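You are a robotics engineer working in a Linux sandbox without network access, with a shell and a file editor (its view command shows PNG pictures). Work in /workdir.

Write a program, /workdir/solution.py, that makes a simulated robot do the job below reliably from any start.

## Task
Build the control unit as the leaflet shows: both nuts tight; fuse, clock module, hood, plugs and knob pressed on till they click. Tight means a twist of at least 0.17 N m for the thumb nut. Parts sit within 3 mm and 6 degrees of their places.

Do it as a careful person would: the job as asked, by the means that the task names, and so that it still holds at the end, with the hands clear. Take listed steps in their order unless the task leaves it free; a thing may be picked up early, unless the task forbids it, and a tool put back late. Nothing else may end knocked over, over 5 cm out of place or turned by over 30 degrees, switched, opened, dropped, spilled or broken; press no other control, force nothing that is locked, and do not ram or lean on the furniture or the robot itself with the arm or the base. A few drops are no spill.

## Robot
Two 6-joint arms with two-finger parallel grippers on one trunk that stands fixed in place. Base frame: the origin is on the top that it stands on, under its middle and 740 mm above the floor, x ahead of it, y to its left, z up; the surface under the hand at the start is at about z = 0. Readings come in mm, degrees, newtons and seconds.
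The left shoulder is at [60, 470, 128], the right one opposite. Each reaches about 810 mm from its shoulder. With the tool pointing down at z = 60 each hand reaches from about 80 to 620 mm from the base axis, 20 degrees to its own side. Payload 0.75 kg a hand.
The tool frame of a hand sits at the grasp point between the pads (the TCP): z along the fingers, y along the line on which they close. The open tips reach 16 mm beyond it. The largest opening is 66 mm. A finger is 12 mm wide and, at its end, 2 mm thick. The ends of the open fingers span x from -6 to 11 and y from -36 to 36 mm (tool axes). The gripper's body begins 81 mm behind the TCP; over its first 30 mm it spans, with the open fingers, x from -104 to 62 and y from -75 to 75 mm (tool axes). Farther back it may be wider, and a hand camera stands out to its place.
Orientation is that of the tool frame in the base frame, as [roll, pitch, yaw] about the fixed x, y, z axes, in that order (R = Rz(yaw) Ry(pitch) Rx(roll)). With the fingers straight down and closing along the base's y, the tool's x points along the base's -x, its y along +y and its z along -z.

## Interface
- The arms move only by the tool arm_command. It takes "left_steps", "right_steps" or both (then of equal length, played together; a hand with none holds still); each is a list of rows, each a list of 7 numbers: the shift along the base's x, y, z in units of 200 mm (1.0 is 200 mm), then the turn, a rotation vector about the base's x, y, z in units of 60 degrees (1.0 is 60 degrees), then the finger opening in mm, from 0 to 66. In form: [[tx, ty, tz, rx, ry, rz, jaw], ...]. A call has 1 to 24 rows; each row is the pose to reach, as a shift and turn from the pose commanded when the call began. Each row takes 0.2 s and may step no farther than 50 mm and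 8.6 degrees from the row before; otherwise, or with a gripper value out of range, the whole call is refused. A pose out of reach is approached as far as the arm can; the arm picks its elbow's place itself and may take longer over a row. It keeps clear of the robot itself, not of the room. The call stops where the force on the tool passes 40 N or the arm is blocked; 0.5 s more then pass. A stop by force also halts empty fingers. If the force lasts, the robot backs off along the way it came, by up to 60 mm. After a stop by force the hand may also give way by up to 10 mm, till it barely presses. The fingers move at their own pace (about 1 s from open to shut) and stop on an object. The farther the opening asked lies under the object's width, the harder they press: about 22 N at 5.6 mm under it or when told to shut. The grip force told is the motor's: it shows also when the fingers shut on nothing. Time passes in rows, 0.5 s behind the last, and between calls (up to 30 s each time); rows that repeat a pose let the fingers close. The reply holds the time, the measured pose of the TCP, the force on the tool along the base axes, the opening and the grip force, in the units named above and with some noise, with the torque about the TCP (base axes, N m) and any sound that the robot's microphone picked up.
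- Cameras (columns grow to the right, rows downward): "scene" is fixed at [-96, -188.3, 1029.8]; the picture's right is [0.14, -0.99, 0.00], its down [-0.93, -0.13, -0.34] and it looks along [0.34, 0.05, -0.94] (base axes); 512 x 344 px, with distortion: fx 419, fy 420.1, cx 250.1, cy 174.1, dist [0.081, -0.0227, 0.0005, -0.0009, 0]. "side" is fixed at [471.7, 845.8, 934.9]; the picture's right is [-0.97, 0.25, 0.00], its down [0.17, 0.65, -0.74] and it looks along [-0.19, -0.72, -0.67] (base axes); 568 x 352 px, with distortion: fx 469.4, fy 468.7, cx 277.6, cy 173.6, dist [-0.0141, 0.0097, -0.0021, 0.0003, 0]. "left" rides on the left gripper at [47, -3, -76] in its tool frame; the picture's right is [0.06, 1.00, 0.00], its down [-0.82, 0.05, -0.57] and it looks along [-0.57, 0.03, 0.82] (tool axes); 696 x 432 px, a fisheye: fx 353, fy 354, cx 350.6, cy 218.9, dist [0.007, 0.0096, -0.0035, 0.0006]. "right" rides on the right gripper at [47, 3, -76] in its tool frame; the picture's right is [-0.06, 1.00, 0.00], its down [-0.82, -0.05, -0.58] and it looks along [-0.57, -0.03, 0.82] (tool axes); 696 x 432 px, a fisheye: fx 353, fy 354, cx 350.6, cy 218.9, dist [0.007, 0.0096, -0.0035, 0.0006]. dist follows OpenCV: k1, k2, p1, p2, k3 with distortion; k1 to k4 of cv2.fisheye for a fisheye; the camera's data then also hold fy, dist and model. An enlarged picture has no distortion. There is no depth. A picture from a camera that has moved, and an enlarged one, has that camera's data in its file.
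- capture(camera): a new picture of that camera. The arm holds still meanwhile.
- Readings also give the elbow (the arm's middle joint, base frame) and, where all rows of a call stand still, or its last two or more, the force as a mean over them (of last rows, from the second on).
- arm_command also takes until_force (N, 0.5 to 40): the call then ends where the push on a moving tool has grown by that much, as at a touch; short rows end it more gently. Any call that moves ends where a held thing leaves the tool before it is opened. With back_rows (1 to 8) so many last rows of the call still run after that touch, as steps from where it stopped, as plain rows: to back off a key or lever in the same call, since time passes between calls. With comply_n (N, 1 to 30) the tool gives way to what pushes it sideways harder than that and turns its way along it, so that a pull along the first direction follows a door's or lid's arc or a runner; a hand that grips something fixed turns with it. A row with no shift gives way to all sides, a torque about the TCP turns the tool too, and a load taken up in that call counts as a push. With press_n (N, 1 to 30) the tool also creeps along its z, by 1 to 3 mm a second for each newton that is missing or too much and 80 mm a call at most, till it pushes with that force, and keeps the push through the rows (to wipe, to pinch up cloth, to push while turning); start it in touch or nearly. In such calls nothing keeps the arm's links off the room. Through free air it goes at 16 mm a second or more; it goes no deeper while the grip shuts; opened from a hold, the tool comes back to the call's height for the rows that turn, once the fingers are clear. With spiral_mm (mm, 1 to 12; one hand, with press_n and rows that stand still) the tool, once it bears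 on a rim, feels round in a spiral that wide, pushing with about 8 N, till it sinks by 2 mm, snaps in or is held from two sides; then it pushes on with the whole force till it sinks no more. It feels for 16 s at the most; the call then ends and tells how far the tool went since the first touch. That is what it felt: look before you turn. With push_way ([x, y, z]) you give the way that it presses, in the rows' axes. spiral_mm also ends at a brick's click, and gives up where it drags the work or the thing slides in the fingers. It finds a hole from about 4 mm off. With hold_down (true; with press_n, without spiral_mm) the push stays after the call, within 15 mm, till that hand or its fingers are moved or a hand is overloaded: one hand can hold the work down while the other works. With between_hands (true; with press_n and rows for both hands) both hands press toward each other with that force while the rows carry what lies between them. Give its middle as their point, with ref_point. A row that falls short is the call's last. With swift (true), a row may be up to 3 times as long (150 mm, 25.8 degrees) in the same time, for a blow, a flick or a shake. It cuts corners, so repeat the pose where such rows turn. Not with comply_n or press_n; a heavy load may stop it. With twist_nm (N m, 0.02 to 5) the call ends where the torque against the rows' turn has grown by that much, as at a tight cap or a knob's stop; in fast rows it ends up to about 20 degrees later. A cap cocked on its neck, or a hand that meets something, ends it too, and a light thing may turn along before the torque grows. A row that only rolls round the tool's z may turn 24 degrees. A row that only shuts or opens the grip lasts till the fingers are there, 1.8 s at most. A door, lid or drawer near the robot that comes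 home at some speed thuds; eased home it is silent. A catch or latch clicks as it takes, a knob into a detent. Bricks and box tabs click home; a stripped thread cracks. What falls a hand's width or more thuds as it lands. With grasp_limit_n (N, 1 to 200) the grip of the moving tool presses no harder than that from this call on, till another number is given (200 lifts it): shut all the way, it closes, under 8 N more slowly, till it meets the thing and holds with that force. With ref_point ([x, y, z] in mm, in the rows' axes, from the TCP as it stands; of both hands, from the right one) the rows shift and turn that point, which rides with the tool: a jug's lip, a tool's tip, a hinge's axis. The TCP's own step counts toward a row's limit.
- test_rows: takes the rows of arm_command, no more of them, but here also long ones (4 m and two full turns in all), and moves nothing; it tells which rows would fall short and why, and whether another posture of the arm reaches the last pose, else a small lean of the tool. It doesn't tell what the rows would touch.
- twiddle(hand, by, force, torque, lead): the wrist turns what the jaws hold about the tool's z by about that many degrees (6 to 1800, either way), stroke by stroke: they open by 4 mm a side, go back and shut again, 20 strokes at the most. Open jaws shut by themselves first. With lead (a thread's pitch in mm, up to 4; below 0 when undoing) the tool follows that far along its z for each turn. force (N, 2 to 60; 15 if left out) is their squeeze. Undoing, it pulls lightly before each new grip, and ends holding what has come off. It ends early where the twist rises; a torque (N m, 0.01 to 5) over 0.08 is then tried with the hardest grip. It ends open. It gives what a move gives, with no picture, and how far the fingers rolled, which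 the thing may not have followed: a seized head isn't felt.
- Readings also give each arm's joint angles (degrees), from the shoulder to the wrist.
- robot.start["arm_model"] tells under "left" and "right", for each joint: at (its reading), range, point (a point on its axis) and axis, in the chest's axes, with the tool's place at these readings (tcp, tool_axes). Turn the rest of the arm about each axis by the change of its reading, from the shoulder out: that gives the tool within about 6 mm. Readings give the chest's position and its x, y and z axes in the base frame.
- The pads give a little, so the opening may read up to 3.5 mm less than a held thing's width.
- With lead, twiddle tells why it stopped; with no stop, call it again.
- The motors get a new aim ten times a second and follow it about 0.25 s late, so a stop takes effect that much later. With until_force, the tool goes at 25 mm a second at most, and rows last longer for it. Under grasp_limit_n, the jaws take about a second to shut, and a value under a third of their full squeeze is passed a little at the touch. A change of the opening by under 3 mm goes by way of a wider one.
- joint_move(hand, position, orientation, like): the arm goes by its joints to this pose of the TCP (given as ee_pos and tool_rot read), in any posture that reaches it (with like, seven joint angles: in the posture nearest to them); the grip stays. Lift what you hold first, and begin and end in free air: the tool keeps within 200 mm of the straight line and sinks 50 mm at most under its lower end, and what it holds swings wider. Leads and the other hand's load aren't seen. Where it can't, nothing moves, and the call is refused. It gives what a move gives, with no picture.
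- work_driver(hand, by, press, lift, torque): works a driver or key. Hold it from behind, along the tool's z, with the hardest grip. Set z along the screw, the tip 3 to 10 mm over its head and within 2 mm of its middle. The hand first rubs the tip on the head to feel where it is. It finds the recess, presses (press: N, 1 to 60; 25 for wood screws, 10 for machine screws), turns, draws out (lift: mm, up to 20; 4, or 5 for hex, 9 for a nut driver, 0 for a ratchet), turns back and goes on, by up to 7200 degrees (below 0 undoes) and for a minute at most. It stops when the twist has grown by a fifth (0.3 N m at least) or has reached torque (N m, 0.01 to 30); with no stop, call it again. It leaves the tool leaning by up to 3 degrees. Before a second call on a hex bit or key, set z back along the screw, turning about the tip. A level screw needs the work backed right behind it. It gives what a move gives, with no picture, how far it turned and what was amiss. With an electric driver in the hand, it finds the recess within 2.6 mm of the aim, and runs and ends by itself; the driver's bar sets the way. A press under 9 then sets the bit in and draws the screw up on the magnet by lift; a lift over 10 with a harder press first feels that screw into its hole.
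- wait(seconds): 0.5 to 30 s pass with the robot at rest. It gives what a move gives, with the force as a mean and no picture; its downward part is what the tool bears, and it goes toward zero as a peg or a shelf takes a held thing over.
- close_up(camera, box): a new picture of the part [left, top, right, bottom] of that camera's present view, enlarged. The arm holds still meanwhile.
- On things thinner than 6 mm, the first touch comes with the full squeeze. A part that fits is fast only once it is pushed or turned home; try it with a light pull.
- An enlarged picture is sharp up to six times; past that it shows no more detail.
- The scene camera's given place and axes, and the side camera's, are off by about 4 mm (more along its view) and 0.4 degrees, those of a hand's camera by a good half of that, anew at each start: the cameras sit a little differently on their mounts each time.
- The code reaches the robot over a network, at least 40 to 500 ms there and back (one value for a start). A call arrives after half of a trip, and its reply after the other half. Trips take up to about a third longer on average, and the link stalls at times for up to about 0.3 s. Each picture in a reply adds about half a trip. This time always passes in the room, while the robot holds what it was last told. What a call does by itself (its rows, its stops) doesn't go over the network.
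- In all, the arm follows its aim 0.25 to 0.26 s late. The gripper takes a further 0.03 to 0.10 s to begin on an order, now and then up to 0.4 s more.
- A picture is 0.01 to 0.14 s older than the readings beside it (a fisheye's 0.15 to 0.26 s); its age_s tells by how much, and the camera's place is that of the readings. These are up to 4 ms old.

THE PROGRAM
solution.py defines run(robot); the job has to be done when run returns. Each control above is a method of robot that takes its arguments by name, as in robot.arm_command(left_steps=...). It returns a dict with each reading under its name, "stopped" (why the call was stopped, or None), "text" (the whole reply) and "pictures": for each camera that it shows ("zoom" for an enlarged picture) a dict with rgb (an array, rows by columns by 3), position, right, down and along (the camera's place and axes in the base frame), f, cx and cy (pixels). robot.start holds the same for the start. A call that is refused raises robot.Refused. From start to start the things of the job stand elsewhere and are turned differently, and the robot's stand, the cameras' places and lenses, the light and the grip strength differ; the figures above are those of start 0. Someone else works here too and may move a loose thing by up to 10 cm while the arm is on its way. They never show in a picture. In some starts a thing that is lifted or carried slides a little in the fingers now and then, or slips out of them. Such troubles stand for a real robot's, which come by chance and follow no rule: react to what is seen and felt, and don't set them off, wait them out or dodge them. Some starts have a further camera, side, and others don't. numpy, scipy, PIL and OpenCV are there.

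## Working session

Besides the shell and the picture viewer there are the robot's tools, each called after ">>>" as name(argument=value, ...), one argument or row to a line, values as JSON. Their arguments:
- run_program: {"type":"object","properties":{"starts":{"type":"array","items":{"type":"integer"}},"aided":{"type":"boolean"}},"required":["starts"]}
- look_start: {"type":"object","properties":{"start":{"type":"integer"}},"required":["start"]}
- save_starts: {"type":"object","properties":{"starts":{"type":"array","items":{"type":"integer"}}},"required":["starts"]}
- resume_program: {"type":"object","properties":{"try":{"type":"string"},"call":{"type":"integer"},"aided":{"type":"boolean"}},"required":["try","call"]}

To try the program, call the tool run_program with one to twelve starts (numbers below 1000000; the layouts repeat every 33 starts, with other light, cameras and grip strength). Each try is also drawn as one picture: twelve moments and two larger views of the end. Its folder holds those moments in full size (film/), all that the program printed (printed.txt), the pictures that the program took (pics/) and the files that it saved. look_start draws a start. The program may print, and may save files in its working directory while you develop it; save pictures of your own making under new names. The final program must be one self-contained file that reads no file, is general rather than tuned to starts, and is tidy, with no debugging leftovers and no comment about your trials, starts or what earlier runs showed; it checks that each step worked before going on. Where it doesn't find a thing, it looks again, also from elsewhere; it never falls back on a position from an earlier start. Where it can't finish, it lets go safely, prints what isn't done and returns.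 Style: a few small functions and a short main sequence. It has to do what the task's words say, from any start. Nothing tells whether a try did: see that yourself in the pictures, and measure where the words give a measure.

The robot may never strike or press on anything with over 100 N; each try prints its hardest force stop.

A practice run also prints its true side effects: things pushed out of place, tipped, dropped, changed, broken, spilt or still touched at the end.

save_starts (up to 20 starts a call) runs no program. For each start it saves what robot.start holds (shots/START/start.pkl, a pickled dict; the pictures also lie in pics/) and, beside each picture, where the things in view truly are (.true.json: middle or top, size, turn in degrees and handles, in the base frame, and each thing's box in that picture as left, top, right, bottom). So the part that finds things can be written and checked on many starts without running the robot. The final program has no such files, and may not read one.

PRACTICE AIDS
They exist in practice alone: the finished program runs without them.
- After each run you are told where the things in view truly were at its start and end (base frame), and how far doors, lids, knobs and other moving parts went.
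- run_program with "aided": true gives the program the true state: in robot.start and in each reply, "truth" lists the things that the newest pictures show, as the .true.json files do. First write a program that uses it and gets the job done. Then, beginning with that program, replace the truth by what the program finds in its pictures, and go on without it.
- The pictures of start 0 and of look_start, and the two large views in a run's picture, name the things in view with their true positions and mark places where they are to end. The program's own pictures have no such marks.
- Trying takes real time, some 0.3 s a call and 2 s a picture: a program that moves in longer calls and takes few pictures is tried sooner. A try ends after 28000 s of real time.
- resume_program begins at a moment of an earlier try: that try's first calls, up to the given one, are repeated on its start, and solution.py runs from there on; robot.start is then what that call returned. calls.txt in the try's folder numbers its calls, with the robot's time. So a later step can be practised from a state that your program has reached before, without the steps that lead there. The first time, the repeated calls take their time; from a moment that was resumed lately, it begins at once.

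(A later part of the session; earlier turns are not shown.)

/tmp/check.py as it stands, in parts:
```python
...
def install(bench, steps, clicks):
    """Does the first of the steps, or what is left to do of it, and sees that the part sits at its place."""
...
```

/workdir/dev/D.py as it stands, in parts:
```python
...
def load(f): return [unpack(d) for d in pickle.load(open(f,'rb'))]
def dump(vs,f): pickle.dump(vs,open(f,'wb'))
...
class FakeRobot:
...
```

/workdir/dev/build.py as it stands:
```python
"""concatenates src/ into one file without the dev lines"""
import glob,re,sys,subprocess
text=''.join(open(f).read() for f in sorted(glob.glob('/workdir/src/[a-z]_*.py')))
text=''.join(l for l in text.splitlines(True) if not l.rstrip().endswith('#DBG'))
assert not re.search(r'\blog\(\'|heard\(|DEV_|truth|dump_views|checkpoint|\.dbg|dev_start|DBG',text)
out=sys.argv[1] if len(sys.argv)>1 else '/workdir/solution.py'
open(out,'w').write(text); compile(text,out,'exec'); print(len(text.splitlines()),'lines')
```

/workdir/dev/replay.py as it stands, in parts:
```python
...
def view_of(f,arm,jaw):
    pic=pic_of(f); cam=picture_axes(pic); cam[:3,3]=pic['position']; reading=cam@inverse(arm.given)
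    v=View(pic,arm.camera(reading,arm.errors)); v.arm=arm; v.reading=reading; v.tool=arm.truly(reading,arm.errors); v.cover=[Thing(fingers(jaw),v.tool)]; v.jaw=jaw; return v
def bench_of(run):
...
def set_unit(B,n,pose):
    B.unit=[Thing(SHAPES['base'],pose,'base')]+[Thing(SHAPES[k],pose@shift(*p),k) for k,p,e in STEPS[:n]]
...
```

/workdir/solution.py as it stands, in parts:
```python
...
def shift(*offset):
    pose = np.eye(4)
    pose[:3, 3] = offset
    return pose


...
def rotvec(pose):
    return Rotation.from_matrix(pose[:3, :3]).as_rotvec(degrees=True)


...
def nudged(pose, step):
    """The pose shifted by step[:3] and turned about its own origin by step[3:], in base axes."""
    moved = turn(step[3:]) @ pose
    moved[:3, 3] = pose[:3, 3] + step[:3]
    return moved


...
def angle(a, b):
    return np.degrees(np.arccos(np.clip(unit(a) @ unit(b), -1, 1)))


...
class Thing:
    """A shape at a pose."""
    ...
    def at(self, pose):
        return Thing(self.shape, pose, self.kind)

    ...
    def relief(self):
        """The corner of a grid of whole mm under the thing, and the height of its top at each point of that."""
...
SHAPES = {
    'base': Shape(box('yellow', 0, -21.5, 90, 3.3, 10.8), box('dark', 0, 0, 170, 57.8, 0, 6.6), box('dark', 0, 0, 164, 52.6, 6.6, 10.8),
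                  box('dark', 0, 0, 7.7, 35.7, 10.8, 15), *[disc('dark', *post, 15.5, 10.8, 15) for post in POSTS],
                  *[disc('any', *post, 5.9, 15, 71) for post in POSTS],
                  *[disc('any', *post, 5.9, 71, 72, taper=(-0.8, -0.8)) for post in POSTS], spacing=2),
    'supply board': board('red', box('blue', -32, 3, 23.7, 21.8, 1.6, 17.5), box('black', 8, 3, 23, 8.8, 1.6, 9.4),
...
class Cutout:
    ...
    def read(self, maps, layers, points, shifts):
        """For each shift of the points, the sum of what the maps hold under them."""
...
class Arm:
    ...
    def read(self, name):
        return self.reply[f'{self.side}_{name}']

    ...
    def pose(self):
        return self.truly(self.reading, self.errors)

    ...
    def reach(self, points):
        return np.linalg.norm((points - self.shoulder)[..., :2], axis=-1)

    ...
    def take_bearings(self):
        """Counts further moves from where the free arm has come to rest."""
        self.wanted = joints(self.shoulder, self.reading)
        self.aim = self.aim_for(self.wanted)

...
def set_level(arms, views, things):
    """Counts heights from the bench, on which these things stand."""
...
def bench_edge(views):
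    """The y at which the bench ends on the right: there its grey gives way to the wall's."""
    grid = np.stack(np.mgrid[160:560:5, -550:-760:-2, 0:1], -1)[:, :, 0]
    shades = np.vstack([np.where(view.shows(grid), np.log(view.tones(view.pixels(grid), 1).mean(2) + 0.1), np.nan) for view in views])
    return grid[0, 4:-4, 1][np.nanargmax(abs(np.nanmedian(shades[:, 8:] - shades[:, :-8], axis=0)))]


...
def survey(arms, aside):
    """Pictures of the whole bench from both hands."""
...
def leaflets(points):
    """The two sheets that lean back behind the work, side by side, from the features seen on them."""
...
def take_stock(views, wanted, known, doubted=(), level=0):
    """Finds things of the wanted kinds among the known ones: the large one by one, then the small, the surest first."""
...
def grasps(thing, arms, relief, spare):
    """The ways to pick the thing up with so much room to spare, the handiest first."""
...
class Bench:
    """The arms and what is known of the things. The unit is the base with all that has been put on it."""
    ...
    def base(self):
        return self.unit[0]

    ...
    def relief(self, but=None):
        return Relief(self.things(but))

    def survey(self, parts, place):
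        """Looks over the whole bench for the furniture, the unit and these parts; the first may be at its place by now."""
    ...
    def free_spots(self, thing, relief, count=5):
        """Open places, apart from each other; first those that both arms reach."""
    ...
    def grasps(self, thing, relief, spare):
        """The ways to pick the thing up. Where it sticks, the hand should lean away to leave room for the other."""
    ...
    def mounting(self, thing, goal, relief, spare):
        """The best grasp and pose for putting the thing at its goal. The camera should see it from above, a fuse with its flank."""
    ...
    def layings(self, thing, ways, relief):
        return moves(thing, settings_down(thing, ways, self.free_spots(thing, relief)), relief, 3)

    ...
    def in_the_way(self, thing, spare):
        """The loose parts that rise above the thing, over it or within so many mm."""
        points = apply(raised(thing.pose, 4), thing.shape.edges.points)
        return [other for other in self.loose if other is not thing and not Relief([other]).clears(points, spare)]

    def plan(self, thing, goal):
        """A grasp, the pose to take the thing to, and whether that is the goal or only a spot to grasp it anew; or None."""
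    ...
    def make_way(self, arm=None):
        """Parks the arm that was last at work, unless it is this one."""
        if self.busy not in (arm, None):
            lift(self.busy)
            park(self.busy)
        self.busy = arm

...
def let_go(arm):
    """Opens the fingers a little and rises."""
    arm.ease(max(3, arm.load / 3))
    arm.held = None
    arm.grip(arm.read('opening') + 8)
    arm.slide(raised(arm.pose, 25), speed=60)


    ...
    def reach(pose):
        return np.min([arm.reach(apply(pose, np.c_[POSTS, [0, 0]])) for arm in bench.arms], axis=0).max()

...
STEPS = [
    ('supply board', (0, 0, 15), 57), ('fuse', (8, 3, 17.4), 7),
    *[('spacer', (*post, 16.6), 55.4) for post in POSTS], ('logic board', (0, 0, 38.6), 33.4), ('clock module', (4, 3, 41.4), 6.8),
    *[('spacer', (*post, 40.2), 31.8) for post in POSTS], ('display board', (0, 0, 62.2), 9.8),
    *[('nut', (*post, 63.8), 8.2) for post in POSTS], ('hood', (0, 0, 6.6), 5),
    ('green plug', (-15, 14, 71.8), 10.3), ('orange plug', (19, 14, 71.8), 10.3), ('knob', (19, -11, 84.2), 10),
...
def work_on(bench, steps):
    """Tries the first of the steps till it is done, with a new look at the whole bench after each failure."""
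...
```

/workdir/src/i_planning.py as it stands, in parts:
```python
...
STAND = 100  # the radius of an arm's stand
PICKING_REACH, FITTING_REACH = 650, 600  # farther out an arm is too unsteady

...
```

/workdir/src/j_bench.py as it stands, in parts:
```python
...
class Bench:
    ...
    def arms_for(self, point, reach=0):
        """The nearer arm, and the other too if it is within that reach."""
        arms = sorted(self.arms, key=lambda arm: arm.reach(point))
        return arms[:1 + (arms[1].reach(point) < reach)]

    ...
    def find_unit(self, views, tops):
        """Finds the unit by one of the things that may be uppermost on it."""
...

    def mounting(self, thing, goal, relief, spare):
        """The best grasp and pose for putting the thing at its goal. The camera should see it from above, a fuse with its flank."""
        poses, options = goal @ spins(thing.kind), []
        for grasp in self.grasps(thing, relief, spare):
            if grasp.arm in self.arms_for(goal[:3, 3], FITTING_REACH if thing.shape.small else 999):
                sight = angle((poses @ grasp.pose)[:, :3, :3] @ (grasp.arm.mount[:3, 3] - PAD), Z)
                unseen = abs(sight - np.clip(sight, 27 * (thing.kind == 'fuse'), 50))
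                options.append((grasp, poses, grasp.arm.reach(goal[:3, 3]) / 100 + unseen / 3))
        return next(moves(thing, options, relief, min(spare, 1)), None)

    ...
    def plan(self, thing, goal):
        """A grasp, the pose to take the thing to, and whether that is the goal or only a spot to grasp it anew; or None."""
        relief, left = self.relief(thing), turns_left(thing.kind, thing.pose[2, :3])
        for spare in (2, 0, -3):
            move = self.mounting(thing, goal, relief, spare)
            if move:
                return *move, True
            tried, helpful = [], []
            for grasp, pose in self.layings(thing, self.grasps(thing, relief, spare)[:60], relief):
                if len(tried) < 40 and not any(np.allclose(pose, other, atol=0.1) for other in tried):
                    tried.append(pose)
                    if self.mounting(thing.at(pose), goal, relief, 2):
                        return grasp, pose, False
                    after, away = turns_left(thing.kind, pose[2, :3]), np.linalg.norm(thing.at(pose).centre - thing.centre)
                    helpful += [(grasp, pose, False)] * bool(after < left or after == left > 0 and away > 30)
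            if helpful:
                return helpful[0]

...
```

```bash
cd /workdir && cat > dev/r48.py <<'E'
import sys,time; sys.path[:0]=['/workdir/dev']
import S
from replay import *
class Stop(BaseException): pass
class Timed:
    def __init__(s,robot,end): s.robot,s.start,s.end=robot,robot.start,end
    def __getattr__(s,name):
        if time.monotonic()>s.end: raise Stop
        return getattr(s.robot,name)
def prepared(run):
    B=bench_of(run); views=B.views
    B.fixed+=leaflets(B.cloud)
    set_level(B.arms,views,take_stock(views,['tray','foam','base','rack'],B.fixed))
    B.arms[1].edge=bench_edge([v for v in views if v.arm is B.arms[1]])
    real=S.survey; S.survey=lambda *a:views; S.dump_views=lambda v:None
    B.survey([s[0] for s in STEPS],shift(*STEPS[0][1])); S.survey=real
    set_unit(B,1,B.base.pose)
    B.loose=[t for t in B.loose if t.kind!='supply board']
    return B
def run(robot):
    timed=Timed(robot,time.monotonic()+9*60)
    B=prepared('/workdir/runs/047_start48')
    B.loose=[t for t in B.loose if t.kind!='fuse']
    for a in B.arms: a.robot=timed; a.reply=robot.start; a.take_bearings(); a.jaw=a.read('opening')
    arm=min(B.arms,key=lambda a:a.read('ee_pos')[2]); arm.jaw=0; B.busy=arm
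    print(arm.side,arm.read('opening'),arm.load,B.base.pose[:3,3])
    real=S.mount,S.draw_near
    def rest_of_mount(bench,*a):
        S.mount,S.draw_near=real; bench.brought=True; let_go(arm)
    S.mount,S.draw_near=rest_of_mount,lambda b:None
    steps=list(STEPS[1:])
    try:
        for _ in range(3):
            ok=work_on(B,steps); print(steps[0][0],ok,'clicks',B.clicks)
            if not ok: break
            steps.pop(0)
        B.make_way()
    except Stop: print('time is up')
E
cp dev/r48.py solution.py
mkdir -p /tmp/w59 && cat > dev/t59.py <<'E'
import sys; sys.path[:0]=['/workdir/dev']
from r48 import *
t0=time.time()
B=prepared('/workdir/runs/047_start59'); print('prepared',time.time()-t0,flush=True)
dump(dict(arms=[(a.errors,a.grey,a.edge) for a in B.arms],cloud=B.cloud,unit=B.base.pose,furn=[(t.kind,t.pose) for t in B.furniture],loose=[(t.kind,t.pose) for t in B.loose]),'/tmp/w59/state.pkl')
for t in B.furniture+B.loose+B.unit: print(t.kind,t.centre,angle(t.pose[:3,2],Z),t.pose[:3,2])
f,=[t for t in B.loose if t.kind=='fuse']; goal=B.base.pose@shift(*STEPS[1][1])
for drop in (None,'green plug'):
    B.loose=[t for t in B.loose if t.kind!=drop]; R=B.relief(f)
    for spare in (2,0,-3):
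        g=B.grasps(f,R,spare); print(drop,spare,len(g),B.mounting(f,goal,R,spare) is not None,B.free_spots(f,R),sum(1 for _ in itertools.islice(B.layings(f,g[:60],R),50)),flush=True)
    print('plan',B.plan(f,goal) is not None,[t.kind for t in B.in_the_way(f,30)],flush=True)
E
(cd /tmp/w59 && nohup python3 /workdir/dev/t59.py > out.txt 2>&1 &)
```

```text
(no output)
```

>>> resume_program(
  try="047_start48",
  call=187,
)

```text
start 48: the program ran to its end; ended at 526 s after 134 calls; force stops 0; side effects: none; picture: runs/049_start48/film.png
truly, at the start (base frame, mm): control unit base middle [293.0, -107.0, 36.0], turned -179.0 degrees; supply board middle [160.0, -239.0, 9.0], turned -104.0 degrees; logic board middle [373.0, -309.0, 20.0], turned 4.0 degrees; display board middle [262.0, -244.0, 29.0], turned -104.0 degrees; spacer middle [168.0, 43.0, 11.0], turned 162.0 degrees; spacer middle [413.0, -58.0, 11.0], turned -4.0 degrees; spacer middle [178.0, 243.0, 11.0], turned 124.0 degrees; spacer middle [428.0, 120.0, 11.0], turned 156.0 degrees; thumb nut middle [275.0, 41.0, 7.0], turned -171.0 degrees; thumb nut middle [272.0, -27.0, 7.0], turned -9.0 degrees; blade fuse middle [445.0, -118.0, 3.0], turned 93.0 degrees; clock module middle [343.0, 29.0, 9.0], turned 6.0 degrees; terminal plug middle [344.0, -30.0, 13.0], turned 168.0 degrees; terminal plug middle [383.0, 37.0, 13.0], turned -20.0 degrees; control knob middle [482.0, 239.0, 8.0], turned -151.0 degrees; control unit hood middle [296.0, -411.0, 38.0], turned 173.0 degrees
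truly, at the end (base frame, mm): control unit base middle [293.0, -112.0, 36.0], turned -179.0 degrees; supply board middle [292.0, -112.0, 24.0], turned -179.0 degrees; logic board middle [373.0, -309.0, 20.0], turned 4.0 degrees; display board middle [263.0, -245.0, 29.0], turned -105.0 degrees; spacer middle [231.0, -116.0, 28.0], turned 168.0 degrees; spacer middle [413.0, -58.0, 11.0], turned -4.0 degrees; spacer middle [355.0, -113.0, 28.0], turned 108.0 degrees; spacer middle [428.0, 120.0, 11.0], turned 156.0 degrees; thumb nut middle [275.0, 41.0, 7.0], turned -171.0 degrees; thumb nut middle [272.0, -27.0, 7.0], turned -9.0 degrees; blade fuse middle [285.0, -115.0, 27.0], turned -179.0 degrees; clock module middle [343.0, 29.0, 9.0], turned 6.0 degrees; terminal plug middle [344.0, -30.0, 13.0], turned 168.0 degrees; terminal plug middle [383.0, 37.0, 13.0], turned -20.0 degrees; control knob middle [482.0, 239.0, 8.0], turned -151.0 degrees; control unit hood middle [296.0, -411.0, 38.0], turned 173.0 degrees
calibration [[ 1.07 -0.08  0.28 -1.9   1.81 -1.33 -1.9   2.67  0.19 -0.03 -0.09 -0.1   0.99  0.67  0.93]
 [ 0.91  0.22 -0.41 -1.12 -1.   -0.77  0.04  0.57  1.24 -0.08 -0.03 -0.03 -0.99 -0.67 -0.93]] 3033 5670
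right 18.0 29.8 [ 290.92 -105.55    0.  ]
fuse True clicks 1
spacer True clicks 1
spacer True clicks 1
```

```bash
cd /workdir; cat /tmp/w59/out.txt
```

```text
calibration [[-0.34  0.39 -0.72 -0.81 -1.01  1.18  0.54 -0.96 -0.92  0.14 -0.1  -0.05 -0.89  2.44 -0.52]
 [-1.45 -0.07  0.45  3.03 -0.51 -1.85 -0.55  2.89 -1.86  0.24 -0.07 -0.1   0.89 -2.44  0.52]] 3221 5610
prepared 76.4826672077179
tray [325.24 136.99   8.22] 0.2003536859617236 [-0. -0.  1.]
foam [329.71 283.59  25.8 ] 1.0383666242554366 [ 0.   -0.02  1.  ]
 [285.   419.02  20.  ] 0.0 [0. 0. 1.]
rack [ 338.56 -268.22    5.33] 0.16700135102020539 [ 0. -0.  1.]
hood [ 269.13 -480.33   38.21] 0.7947926885604982 [0.01 0.01 1.  ]
logic board [ 445.57 -347.56   15.5 ] 7.702716831862498 [ 0.   -0.13  0.99]
display board [ 199.35 -254.36   17.25] 1.7225835071683644 [-0.03  0.    1.  ]
spacer [236.76 234.27   7.32] 89.99999262221574 [0.06 1.   0.  ]
spacer [268.57  43.46  11.22] 2.18839356936812e-05 [ 0. -0.  1.]
nut [98.13 34.7   6.61] 3.148561635232688e-05 [ 0. -0.  1.]
spacer [157.1  193.37  11.35] 2.7387376522144918e-05 [0. 0. 1.]
nut [482.91 187.13   6.43] 3.3264318547856216e-05 [0. 0. 1.]
orange plug [537.3  201.15  13.09] 1.2074182697257354e-05 [0. 0. 1.]
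spacer [446.42  83.    11.45] 4.933452540497186e-05 [ 0. -0.  1.]
fuse [202.78 -32.01   3.86] 90.00000000028507 [-0.27  0.96 -0.  ]
green plug [177.58 -72.66  13.05] 5.203818661339514e-05 [ 0. -0.  1.]
clock module [273.28 -95.53   9.4 ] 3.70974228336114e-05 [0. 0. 1.]
knob [336.96  72.71  23.18] 7.491833340751661e-06 [0. 0. 1.]
base [397.87 -73.55  36.  ] 0.0 [0. 0. 1.]
supply board [397.87 -73.55  23.75] 0.0 [0. 0. 1.]
None 2 46 False [array([170.,   0.,   0.]), array([220.,   0.,   0.]), array([120., -30.,   0.]), array([270., -20.,   0.]), array([160.,  50.,   0.])] 50
None 0 56 False [array([170.,   0.,   0.]), array([220.,   0.,   0.]), array([120., -30.,   0.]), array([270., -20.,   0.]), array([160.,  50.,   0.])] 50
None -3 57 False [array([170.,   0.,   0.]), array([220.,   0.,   0.]), array([120., -30.,   0.]), array([270., -20.,   0.]), array([160.,  50.,   0.])] 50
plan True ['green plug']
green plug 2 66 False [array([170.,   0.,   0.]), array([220.,   0.,   0.]), array([130., -30.,   0.]), array([180., -50.,   0.]), array([270., -20.,   0.])] 50
green plug 0 70 False [array([170.,   0.,   0.]), array([220.,   0.,   0.]), array([130., -30.,   0.]), array([180., -50.,   0.]), array([270., -20.,   0.])] 50
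green plug -3 70 False [array([170.,   0.,   0.]), array([220.,   0.,   0.]), array([130., -30.,   0.]), array([180., -50.,   0.]), array([270., -20.,   0.])] 50
plan True []
```

```bash
cd /workdir && python3 dev/build.py && diff solution.py bak/solution_final.py && echo restored
cat > dev/t59b.py <<'E'
import sys; sys.path[:0]=['/workdir/dev']
from D import *
st=pickle.load(open('/tmp/w59/state.pkl','rb'))
B=Bench(FakeRobot(59))
for a,(e,g,ed) in zip(B.arms,st['arms']): a.errors,a.grey,a.edge=e,g,ed
B.fixed+=leaflets(st['cloud'])
B.furniture=[Thing(SHAPES[k or 'jig'],p,k) for k,p in st['furn']]
B.loose=[Thing(SHAPES[k],p,k) for k,p in st['loose']]
f0,=[t for t in B.loose if t.kind=='fuse']; rest=[t for t in B.loose if t is not f0]
rng=np.random.default_rng(int(sys.argv[1])); t0=time.time()
while time.time()-t0<45:
    pose=nudged(st['unit'],np.r_[rng.uniform(-6,6,2),0,0,0,rng.uniform(-4,4)])
    B.unit=[Thing(SHAPES['base'],pose,'base'),Thing(SHAPES['supply board'],pose@shift(0,0,15),'supply board')]
    f=f0.at(nudged(f0.pose,np.r_[rng.uniform(-3,3,2),rng.uniform(-1.2,0),0,0,rng.uniform(-5,5)])); B.loose=rest+[f]
    B.failures=int(rng.integers(0,7)); goal=pose@shift(*STEPS[1][1]); t1=time.time()
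    m=B.plan(f,goal)
    print(pose[:2,3],rotvec(pose)[2].round(),f.centre,B.failures,[a.reach(goal[:3,3]).round() for a in B.arms],m and (m[0].arm.side,m[1][:3,3],m[1][:3,2],m[2]),round(time.time()-t1,1),flush=True)
E
cd /tmp/w59; (timeout 80 python3 /workdir/dev/t59b.py 1 > b1.txt 2>&1 &); timeout 80 python3 /workdir/dev/t59b.py 2 > b2.txt 2>&1; head -25 b1.txt; grep -c None b1.txt b2.txt; wc -l b?.txt; cat /workdir/runs/047_start59/printed.txt
```

```text
1942 lines
restored
[398.01 -68.14] -66.0 [204.95 -33.31   3.16] 1 [np.float64(644.0), np.float64(524.0)] ('left', array([174.85,  -8.4 ,   2.4 ]), array([-0.5 ,  0.87,  0.  ]), False) 1.3
[398.47 -79.22] -61.0 [203.33 -32.95   3.6 ] 2 [np.float64(653.0), np.float64(517.0)] ('left', array([174.85,  -8.4 ,   2.4 ]), array([-0.5 ,  0.87,  0.  ]), False) 0.7
[397.31 -77.94] -64.0 [201.36 -33.35   3.56] 3 [np.float64(652.0), np.float64(517.0)] ('left', array([174.85,  -8.4 ,   2.4 ]), array([-0.5 ,  0.87,  0.  ]), False) 0.7
[403.64 -68.01] -61.0 [202.28 -33.6    2.85] 3 [np.float64(647.0), np.float64(529.0)] ('left', array([174.85,  -8.4 ,   2.4 ]), array([-0.5 ,  0.87,  0.  ]), False) 0.7
[398.07 -78.16] -62.0 [205.2  -31.15   3.76] 5 [np.float64(652.0), np.float64(517.0)] ('right', array([174.85,  -8.4 ,   2.4 ]), array([-0.5 ,  0.87,  0.  ]), False) 0.6
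[397.38 -78.8 ] -62.0 [204.35 -31.63   2.97] 3 [np.float64(652.0), np.float64(517.0)] ('right', array([174.85,  -8.4 ,   2.4 ]), array([-0.5 ,  0.87,  0.  ]), False) 0.7
[397.99 -73.42] -61.0 [200.21 -30.24   3.48] 6 [np.float64(648.0), np.float64(521.0)] ('right', array([174.85,  -8.4 ,   2.4 ]), array([-0.5 ,  0.87,  0.  ]), False) 0.7
[401.5  -77.25] -67.0 [204.96 -29.83   3.71] 1 [np.float64(653.0), np.float64(520.0)] ('right', array([174.85,  -8.4 ,   2.4 ]), array([-0.5 ,  0.87,  0.  ]), False) 0.6
[395.16 -79.46] -62.0 [204.57 -29.88   2.99] 4 [np.float64(652.0), np.float64(515.0)] ('left', array([174.85,  -8.4 ,   2.4 ]), array([-0.5 ,  0.87,  0.  ]), False) 0.5
[401.53 -67.99] -66.0 [202.53 -29.69   3.16] 4 [np.float64(646.0), np.float64(527.0)] ('left', array([174.85,  -8.4 ,   2.4 ]), array([-0.5 ,  0.87,  0.  ]), False) 0.5
[392.17 -71.47] -60.0 [205.16 -29.59   3.45] 4 [np.float64(643.0), np.float64(519.0)] ('right', array([174.85,  -8.4 ,   2.4 ]), array([-0.5 ,  0.87,  0.  ]), False) 0.5
[394.41 -69.57] -67.0 [205.04 -33.95   3.11] 5 [np.float64(643.0), np.float64(521.0)] ('left', array([174.85,  -8.4 ,   2.4 ]), array([-0.5 ,  0.87,  0.  ]), False) 0.5
[400.17 -77.41] -64.0 [200.47 -33.28   3.16] 2 [np.float64(653.0), np.float64(519.0)] ('left', array([174.85,  -8.4 ,   2.4 ]), array([-0.5 ,  0.87,  0.  ]), False) 0.5
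[396.44 -70.85] -62.0 [201.87 -29.97   3.41] 4 [np.float64(645.0), np.float64(522.0)] ('left', array([174.85,  -8.4 ,   2.4 ]), array([-0.5 ,  0.87,  0.  ]), False) 0.6
[395.97 -73.03] -66.0 [206.46 -33.38   2.96] 6 [np.float64(647.0), np.float64(519.0)] ('right', array([174.85,  -8.4 ,   2.4 ]), array([-0.5 ,  0.87,  0.  ]), False) 0.5
[401.03 -71.18] -66.0 [202.11 -32.47   3.45] 1 [np.float64(648.0), np.float64(524.0)] ('left', array([174.85,  -8.4 ,   2.4 ]), array([-0.5 ,  0.87,  0.  ]), False) 0.6
[398.91 -69.47] -61.0 [202.61 -32.16   3.1 ] 0 [np.float64(645.0), np.float64(525.0)] ('right', array([174.85,  -8.4 ,   2.4 ]), array([-0.5 ,  0.87,  0.  ]), False) 0.5
[395.28 -75.78] -65.0 [202.77 -29.33   3.59] 1 [np.float64(649.0), np.float64(517.0)] ('right', array([174.85,  -8.4 ,   2.4 ]), array([-0.5 ,  0.87,  0.  ]), False) 0.5
[400.98 -72.39] -60.0 [203.94 -32.01   2.75] 3 [np.float64(649.0), np.float64(524.0)] ('left', array([174.85,  -8.4 ,   2.4 ]), array([-0.5 ,  0.87,  0.  ]), False) 0.6
[393.47 -73.48] -61.0 [202.13 -30.26   3.29] 1 [np.float64(646.0), np.float64(518.0)] ('left', array([174.85,  -8.4 ,   2.4 ]), array([-0.5 ,  0.87,  0.  ]), False) 0.5
[403.45 -74.73] -65.0 [205.38 -34.14   3.54] 6 [np.float64(652.0), np.float64(523.0)] ('right', array([174.85,  -8.4 ,   2.4 ]), array([-0.5 ,  0.87,  0.  ]), False) 0.5
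[394.66 -69.46] -64.0 [205.6  -31.27   3.49] 2 [np.float64(643.0), np.float64(521.0)] ('right', array([174.85,  -8.4 ,   2.4 ]), array([-0.5 ,  0.87,  0.  ]), False) 0.7
[395.58 -74.8 ] -60.0 [201.22 -29.02   3.57] 6 [np.float64(648.0), np.float64(519.0)] ('right', array([174.85,  -8.4 ,   2.4 ]), array([-0.5 ,  0.87,  0.  ]), False) 0.6
[396.44 -74.97] -63.0 [200.24 -31.96   3.82] 4 [np.float64(649.0), np.float64(519.0)] ('right', array([174.85,  -8.4 ,   2.4 ]), array([-0.5 ,  0.87,  0.  ]), False) 0.6
[400.85 -74.24] -66.0 [204.41 -35.18   3.02] 2 [np.float64(650.0), np.float64(522.0)] ('left', array([174.85,  -8.4 ,   2.4 ]), array([-0.5 ,  0.87,  0.  ]), False) 0.5
b1.txt:0
b2.txt:0
   74 b1.txt
   66 b2.txt
  140 total
fuse: there is no room to grasp the fuse
fuse: there is no room to grasp the fuse
fuse: there is no room to grasp the fuse
fuse: there is no room to grasp the fuse
fuse: there is no room to grasp the fuse
fuse: there is no room to grasp the fuse
fuse: there is no room to grasp the fuse
nut: tightened to a reading of 0.32 N m
nut: tightened to a reading of 0.36 N m
hood: the hood is not where it was
The control unit is built.
```

View /workdir/runs/049_start48/film.png

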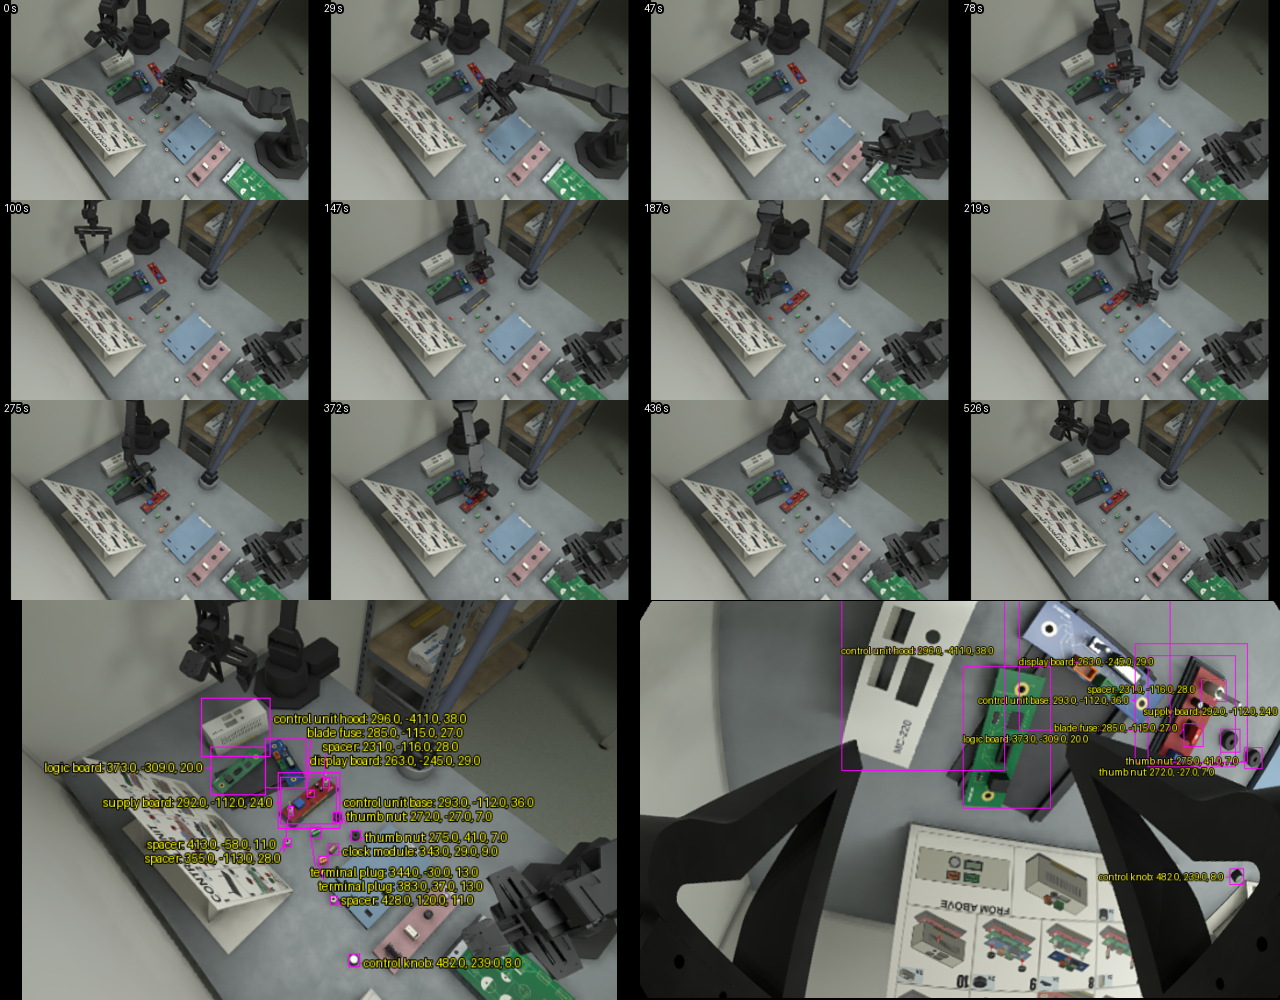

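```bash
cd /workdir && cat > dev/t59c.py <<'E'
import sys; sys.path[:0]=['/workdir/dev']
from D import *
st=pickle.load(open('/tmp/w59/state.pkl','rb'))
B=Bench(FakeRobot(59))
for a,(e,g,ed) in zip(B.arms,st['arms']): a.errors,a.grey,a.edge=e,g,ed
B.fixed+=leaflets(st['cloud'])
B.furniture=[Thing(SHAPES[k or 'jig'],p,k) for k,p in st['furn']]
L=[Thing(SHAPES[k],p,k) for k,p in st['loose']]
mode=int(sys.argv[1]); rng=np.random.default_rng(mode); t0=time.time()
while time.time()-t0<45:
    pose=st['unit']
    B.unit=[Thing(SHAPES['base'],pose,'base'),Thing(SHAPES['supply board'],pose@shift(0,0,15),'supply board')]
    B.loose=[t.at(nudged(t.pose,np.r_[rng.uniform(-4,4,2)+(mode*(t.kind=='green plug'))*np.array([-20,120]),0,0,0,0])) for t in L]
    f,=[t for t in B.loose if t.kind=='fuse']
    B.failures=int(rng.integers(0,7)); goal=pose@shift(*STEPS[1][1]); t1=time.time()
    m=B.plan(f,goal); t2=time.time(); first={}
    if not m:
        R=B.relief(f); tried=[]
        for g,p in B.layings(f,B.grasps(f,R,2)[:60],R):
            if not any(np.allclose(p,o,atol=0.1) for o in tried):
                tried.append(p)
                for sp in (2,0):
                    if sp not in first and B.mounting(f.at(p),goal,R,sp): first[sp]=len(tried)
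                if 2 in first: break
        first['n']=len(tried)
    print(B.failures,m and (m[0].arm.side,m[1][:3,3],m[1][:3,2],m[2]),first,round(t2-t1,1),flush=True)
E
cd /tmp/w59; (timeout 90 python3 /workdir/dev/t59c.py 0 > c0.txt 2>&1 &); timeout 90 python3 /workdir/dev/t59c.py 1 > c1.txt 2>&1; sleep 2; head -12 c0.txt; echo; head -12 c1.txt; grep None c0.txt c1.txt; wc -l c?.txt
```

```text
2 ('right', array([174.85,  -8.4 ,   2.4 ]), array([-0.5 ,  0.87,  0.  ]), False) {} 1.2
4 ('right', array([164.85,  -8.4 ,   2.4 ]), array([-0.5 ,  0.87,  0.  ]), False) {} 0.6
1 ('right', array([174.85,  -8.4 ,   2.4 ]), array([-0.5 ,  0.87,  0.  ]), False) {} 0.6
5 ('right', array([164.85,  -8.4 ,   2.4 ]), array([-0.5 ,  0.87,  0.  ]), False) {} 0.7
0 ('right', array([164.85,  -8.4 ,   2.4 ]), array([-0.5 ,  0.87,  0.  ]), False) {} 0.6
5 ('left', array([174.85,  -8.4 ,   2.4 ]), array([-0.5 ,  0.87,  0.  ]), False) {} 0.8
3 ('left', array([164.85,  -8.4 ,   2.4 ]), array([-0.5 ,  0.87,  0.  ]), False) {} 0.8
4 ('right', array([164.85,  -8.4 ,   2.4 ]), array([-0.5 ,  0.87,  0.  ]), False) {} 0.7
0 ('right', array([164.85,  -8.4 ,   2.4 ]), array([-0.5 ,  0.87,  0.  ]), False) {} 0.7
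6 ('right', array([164.85,  -8.4 ,   2.4 ]), array([-0.5 ,  0.87,  0.  ]), False) {} 0.7
5 ('right', array([194.85,  -8.4 ,   2.4 ]), array([-0.5 ,  0.87,  0.  ]), False) {} 0.6
3 ('right', array([174.85,  -8.4 ,   2.4 ]), array([-0.5 ,  0.87,  0.  ]), False) {} 0.6

5 ('right', array([214.85,  -8.4 ,   2.4 ]), array([-0.5 ,  0.87,  0.  ]), False) {} 1.1
1 ('right', array([224.85,  -8.4 ,   2.4 ]), array([-0.5 ,  0.87,  0.  ]), False) {} 0.7
2 ('left', array([214.85,  -8.4 ,   2.4 ]), array([-0.5 ,  0.87,  0.  ]), False) {} 0.9
0 ('right', array([140. , -29.7,   2.4]), array([0., 1., 0.]), False) {} 0.8
3 ('right', array([214.85,  -8.4 ,   2.4 ]), array([-0.5 ,  0.87,  0.  ]), False) {} 0.7
1 ('right', array([214.85,  -8.4 ,   2.4 ]), array([-0.5 ,  0.87,  0.  ]), False) {} 0.8
2 ('right', array([224.85,  -8.4 ,   2.4 ]), array([-0.5 ,  0.87,  0.  ]), False) {} 0.8
1 ('right', array([214.85,  -8.4 ,   2.4 ]), array([-0.5 ,  0.87,  0.  ]), False) {} 0.7
0 ('right', array([224.85,  -8.4 ,   2.4 ]), array([-0.5 ,  0.87,  0.  ]), False) {} 0.6
0 ('right', array([214.85,  -8.4 ,   2.4 ]), array([-0.5 ,  0.87,  0.  ]), False) {} 0.7
2 ('right', array([214.85,  -8.4 ,   2.4 ]), array([-0.5 ,  0.87,  0.  ]), False) {} 0.7
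1 ('right', array([224.85,  -8.4 ,   2.4 ]), array([-0.5 ,  0.87,  0.  ]), False) {} 0.7
   67 c0.txt
   63 c1.txt
  130 total
```

```bash
cd /workdir && cat > dev/t59d.py <<'E'
import sys; sys.path[:0]=['/workdir/dev']
from D import *
st=pickle.load(open('/tmp/w59/state.pkl','rb'))
B=Bench(FakeRobot(59))
for a,(e,g,ed) in zip(B.arms,st['arms']): a.errors,a.grey,a.edge=e,g,ed
B.fixed+=leaflets(st['cloud'])
B.furniture=[Thing(SHAPES[k or 'jig'],p,k) for k,p in st['furn']]
B.loose=[Thing(SHAPES[k],p,k) for k,p in st['loose']]
f,=[t for t in B.loose if t.kind=='fuse']
for dx,dy,spin in list(itertools.product((0,-24),(0,-24),(-20,0,10,20)))[int(sys.argv[1])::2]:
    pose=nudged(st['unit'],np.r_[dx,dy,0,0,0,spin])
    B.unit=[Thing(SHAPES['base'],pose,'base'),Thing(SHAPES['supply board'],pose@shift(0,0,15),'supply board')]
    goal=pose@shift(*STEPS[1][1]); t1=time.time()
    m=B.plan(f,goal); t2=time.time(); first={}
    if not m:
        R=B.relief(f); tried=[]
        for g,p in B.layings(f,B.grasps(f,R,2)[:60],R):
            if not any(np.allclose(p,o,atol=0.1) for o in tried):
                tried.append(p)
                for sp in (2,0,-3):
                    if sp not in first and B.mounting(f.at(p),goal,R,sp): first[sp]=len(tried)
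                if 2 in first or time.time()-t2>15: break
        first['n']=len(tried)
    print(dx,dy,spin,m and (m[0].arm.side,m[1][:3,3],m[1][:3,2],m[2]),first,round(t2-t1,1),flush=True)
E
cd /tmp/w59; (timeout 90 python3 /workdir/dev/t59d.py 0 > d0.txt 2>&1 &); timeout 90 python3 /workdir/dev/t59d.py 1 > d1.txt 2>&1; sleep 3; cat d0.txt d1.txt; ls /workdir/runs/047_start59/pics | grep png | sort -n | sed -n 25,100p | tr '\n' ' '
```

```text
0 0 -20 ('right', array([174.85,  -8.4 ,   2.4 ]), array([-0.5 ,  0.87,  0.  ]), False) {} 1.0
0 0 10 ('right', array([228.4 ,  -4.85,   2.4 ]), array([-0.87,  0.5 ,  0.  ]), False) {} 1.6
0 -24 -20 ('right', array([174.85,  -8.4 ,   2.4 ]), array([-0.5 ,  0.87,  0.  ]), False) {} 0.7
0 -24 10 ('right', array([228.4 ,  -4.85,   2.4 ]), array([-0.87,  0.5 ,  0.  ]), False) {} 1.4
-24 0 -20 ('right', array([174.85,  -8.4 ,   2.4 ]), array([-0.5 ,  0.87,  0.  ]), False) {} 0.4
-24 0 10 ('right', array([174.85,  -8.4 ,   2.4 ]), array([-0.5 ,  0.87,  0.  ]), False) {} 0.4
-24 -24 -20 ('right', array([174.85,  -8.4 ,   2.4 ]), array([-0.5 ,  0.87,  0.  ]), False) {} 0.5
-24 -24 10 ('right', array([174.85,  -8.4 ,   2.4 ]), array([-0.5 ,  0.87,  0.  ]), False) {} 0.6
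0 0 0 ('right', array([174.85,  -8.4 ,   2.4 ]), array([-0.5 ,  0.87,  0.  ]), False) {} 1.0
0 0 20 None {'n': 44} 18.1
0 -24 0 ('right', array([174.85,  -8.4 ,   2.4 ]), array([-0.5 ,  0.87,  0.  ]), False) {} 0.9
0 -24 20 None {'n': 60} 14.8
-24 0 0 ('right', array([174.85,  -8.4 ,   2.4 ]), array([-0.5 ,  0.87,  0.  ]), False) {} 0.4
081_right.png 085_right.png 091_zoom.png 093_zoom.png 115_zoom.png 118_zoom.png 121_zoom.png 130_zoom.png 133_zoom.png 141_zoom.png 151_zoom.png 153_zoom.png 156_zoom.png 158_zoom.png 161_zoom.png 163_zoom.png 166_zoom.png 192_left.png 195_left.png 198_left.png 201_left.png 205_left.png 208_left.png 211_left.png 214_left.png 217_left.png 221_left.png 224_left.png 227_left.png 231_right.png 235_right.png 238_right.png 241_right.png 244_right.png 249_right.png 252_right.png 255_right.png 259_right.png 262_right.png 268_zoom.png 270_zoom.png 277_left.png 280_left.png 283_left.png 286_left.png 289_left.png 292_left.png 296_left.png 299_left.png 302_left.png 305_left.png 308_left.png 311_left.png 315_right.png 319_right.png 322_right.png 325_right.png 328_right.png 332_right.png 336_right.png 339_right.png 343_right.png 346_right.png 351_zoom.png 353_zoom.png 359_left.png 363_left.png 366_left.png 369_left.png 372_left.png 375_left.png 378_left.png 381_left.png 384_left.png 387_left.png 391_left.png 
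```

```bash
cd /workdir && cp -r src bak/src_final && python3 - <<'E'
f='src/j_bench.py'; t=open(f).read()
for a,b in [("def mounting(self, thing, goal, relief, spare):","def mounting(self, thing, goal, relief, spare, reach):"),
("self.arms_for(goal[:3, 3], FITTING_REACH if thing","self.arms_for(goal[:3, 3], reach if thing"),
("""        for spare in (2, 0, -3):
            move = self.mounting(thing, goal, relief, spare)
""","""        stretched = [(2, UTMOST_REACH)] * (self.failures > 1)  # the nearer arm's wrist may not turn far enough
        for spare, reach in [(spare, FITTING_REACH) for spare in (2, 0, -3)] + stretched:
            move = self.mounting(thing, goal, relief, spare, reach)
"""),
("self.mounting(thing.at(pose), goal, relief, 2):","self.mounting(thing.at(pose), goal, relief, 2, reach):")]:
    assert t.count(a)==1,a; t=t.replace(a,b)
open(f,'w').write(t)
f='src/i_planning.py'; t=open(f).read()
a="PICKING_REACH, FITTING_REACH = 650, 600  # farther out an arm is too unsteady"; assert a in t
open(f,'w').write(t.replace(a,"FITTING_REACH, PICKING_REACH, UTMOST_REACH = 600, 650, 690  # the farther out, the less steady an arm is"))
E
grep -n "mounting(" src/*.py
cat > dev/r59.py <<'E'
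import sys,time; sys.path[:0]=['/workdir/dev']
from r48 import *
def ready():
    st=pickle.load(open('/tmp/w59/state.pkl','rb')) if os.path.exists('/tmp/w59/state.pkl') else pickle.load(open('/workdir/data/state59.pkl','rb'))
    B=bench_of('/workdir/runs/047_start59')
    for a,(e,g,ed) in zip(B.arms,st['arms']): a.errors,a.grey,a.edge=e,g,ed
    B.fixed+=leaflets(st['cloud'])
    B.furniture=[Thing(SHAPES[k or 'jig'],p,k) for k,p in st['furn']]
    B.loose=[Thing(SHAPES[k],p,k) for k,p in st['loose']]
    set_unit(B,1,st['unit']); return B
def run(robot):
    timed=Timed(robot,time.monotonic()+6*60)
    B=ready(); set_unit(B,1,pickle.load(open('/workdir/data/unit59.pkl','rb')))
    for a in B.arms: a.robot=timed; a.reply=robot.start; a.take_bearings(); a.jaw=a.read('opening')
    B.busy=min(B.arms,key=lambda a:np.linalg.norm(np.array(a.read('ee_pos')[:2])-[250,-50]))
    B.failures=2; B.loose.append(Thing(SHAPES['spacer'],shift(600,500,0),'spacer'))
    try:
        install(B,list(STEPS[1:]),0); print('fuse home; clicks',B.clicks,B.busy.side)
    except Stop: print('time is up',B.clicks)
    except Trouble as t: print(t,B.clicks)
if __name__=='__main__':
    B=ready()
    fs=[f for f in sorted(glob.glob('/workdir/runs/047_start59/pics/*.png')) if 190<int(f.split('/')[-1].split('_')[0])<264]
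    vs=[view_of(f,B.arms['right' in f],66) for f in fs]
    B.find_unit(vs,[B.top]); print(B.base.pose[:3,3],rotvec(B.base.pose),flush=True); dump(B.base.pose,'/workdir/data/unit59.pkl')
    f,=[t for t in B.loose if t.kind=='fuse']; B.failures=2
    m=B.plan(f,B.base.pose@shift(*STEPS[1][1])); print(m and (m[0].arm.side,m[1][:3,3],m[1][:3,2],m[2]),flush=True)
    if m and not m[2]:
        R=B.relief(f); print([ (lambda q:q and q[0].arm.side)(B.mounting(f.at(m[1]),B.base.pose@shift(*STEPS[1][1]),R,2,r)) for r in (600,690)])
E
cp /tmp/w59/state.pkl data/state59.pkl; cd /tmp/w59; timeout 70 python3 /workdir/dev/r59.py; sed -n 148,158p /workdir/runs/047_start59/calls.txt
```

```text
src/j_bench.py:123:    def mounting(self, thing, goal, relief, spare, reach):
src/j_bench.py:151:            move = self.mounting(thing, goal, relief, spare, reach)
src/j_bench.py:158:                    if self.mounting(thing.at(pose), goal, relief, 2, reach):
[379.42 -95.99   0.  ] [  0.     0.   -52.66]
None
148 257.3 s arm_command
149 259.6 s arm_command
150 261.4 s arm_command
151 262.8 s arm_command
152 264.2 s arm_command
153 265.8 s arm_command
154 267.2 s arm_command
155 268.6 s arm_command
156 269.8 s arm_command
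157 271.2 s arm_command
158 272.6 s arm_command
```

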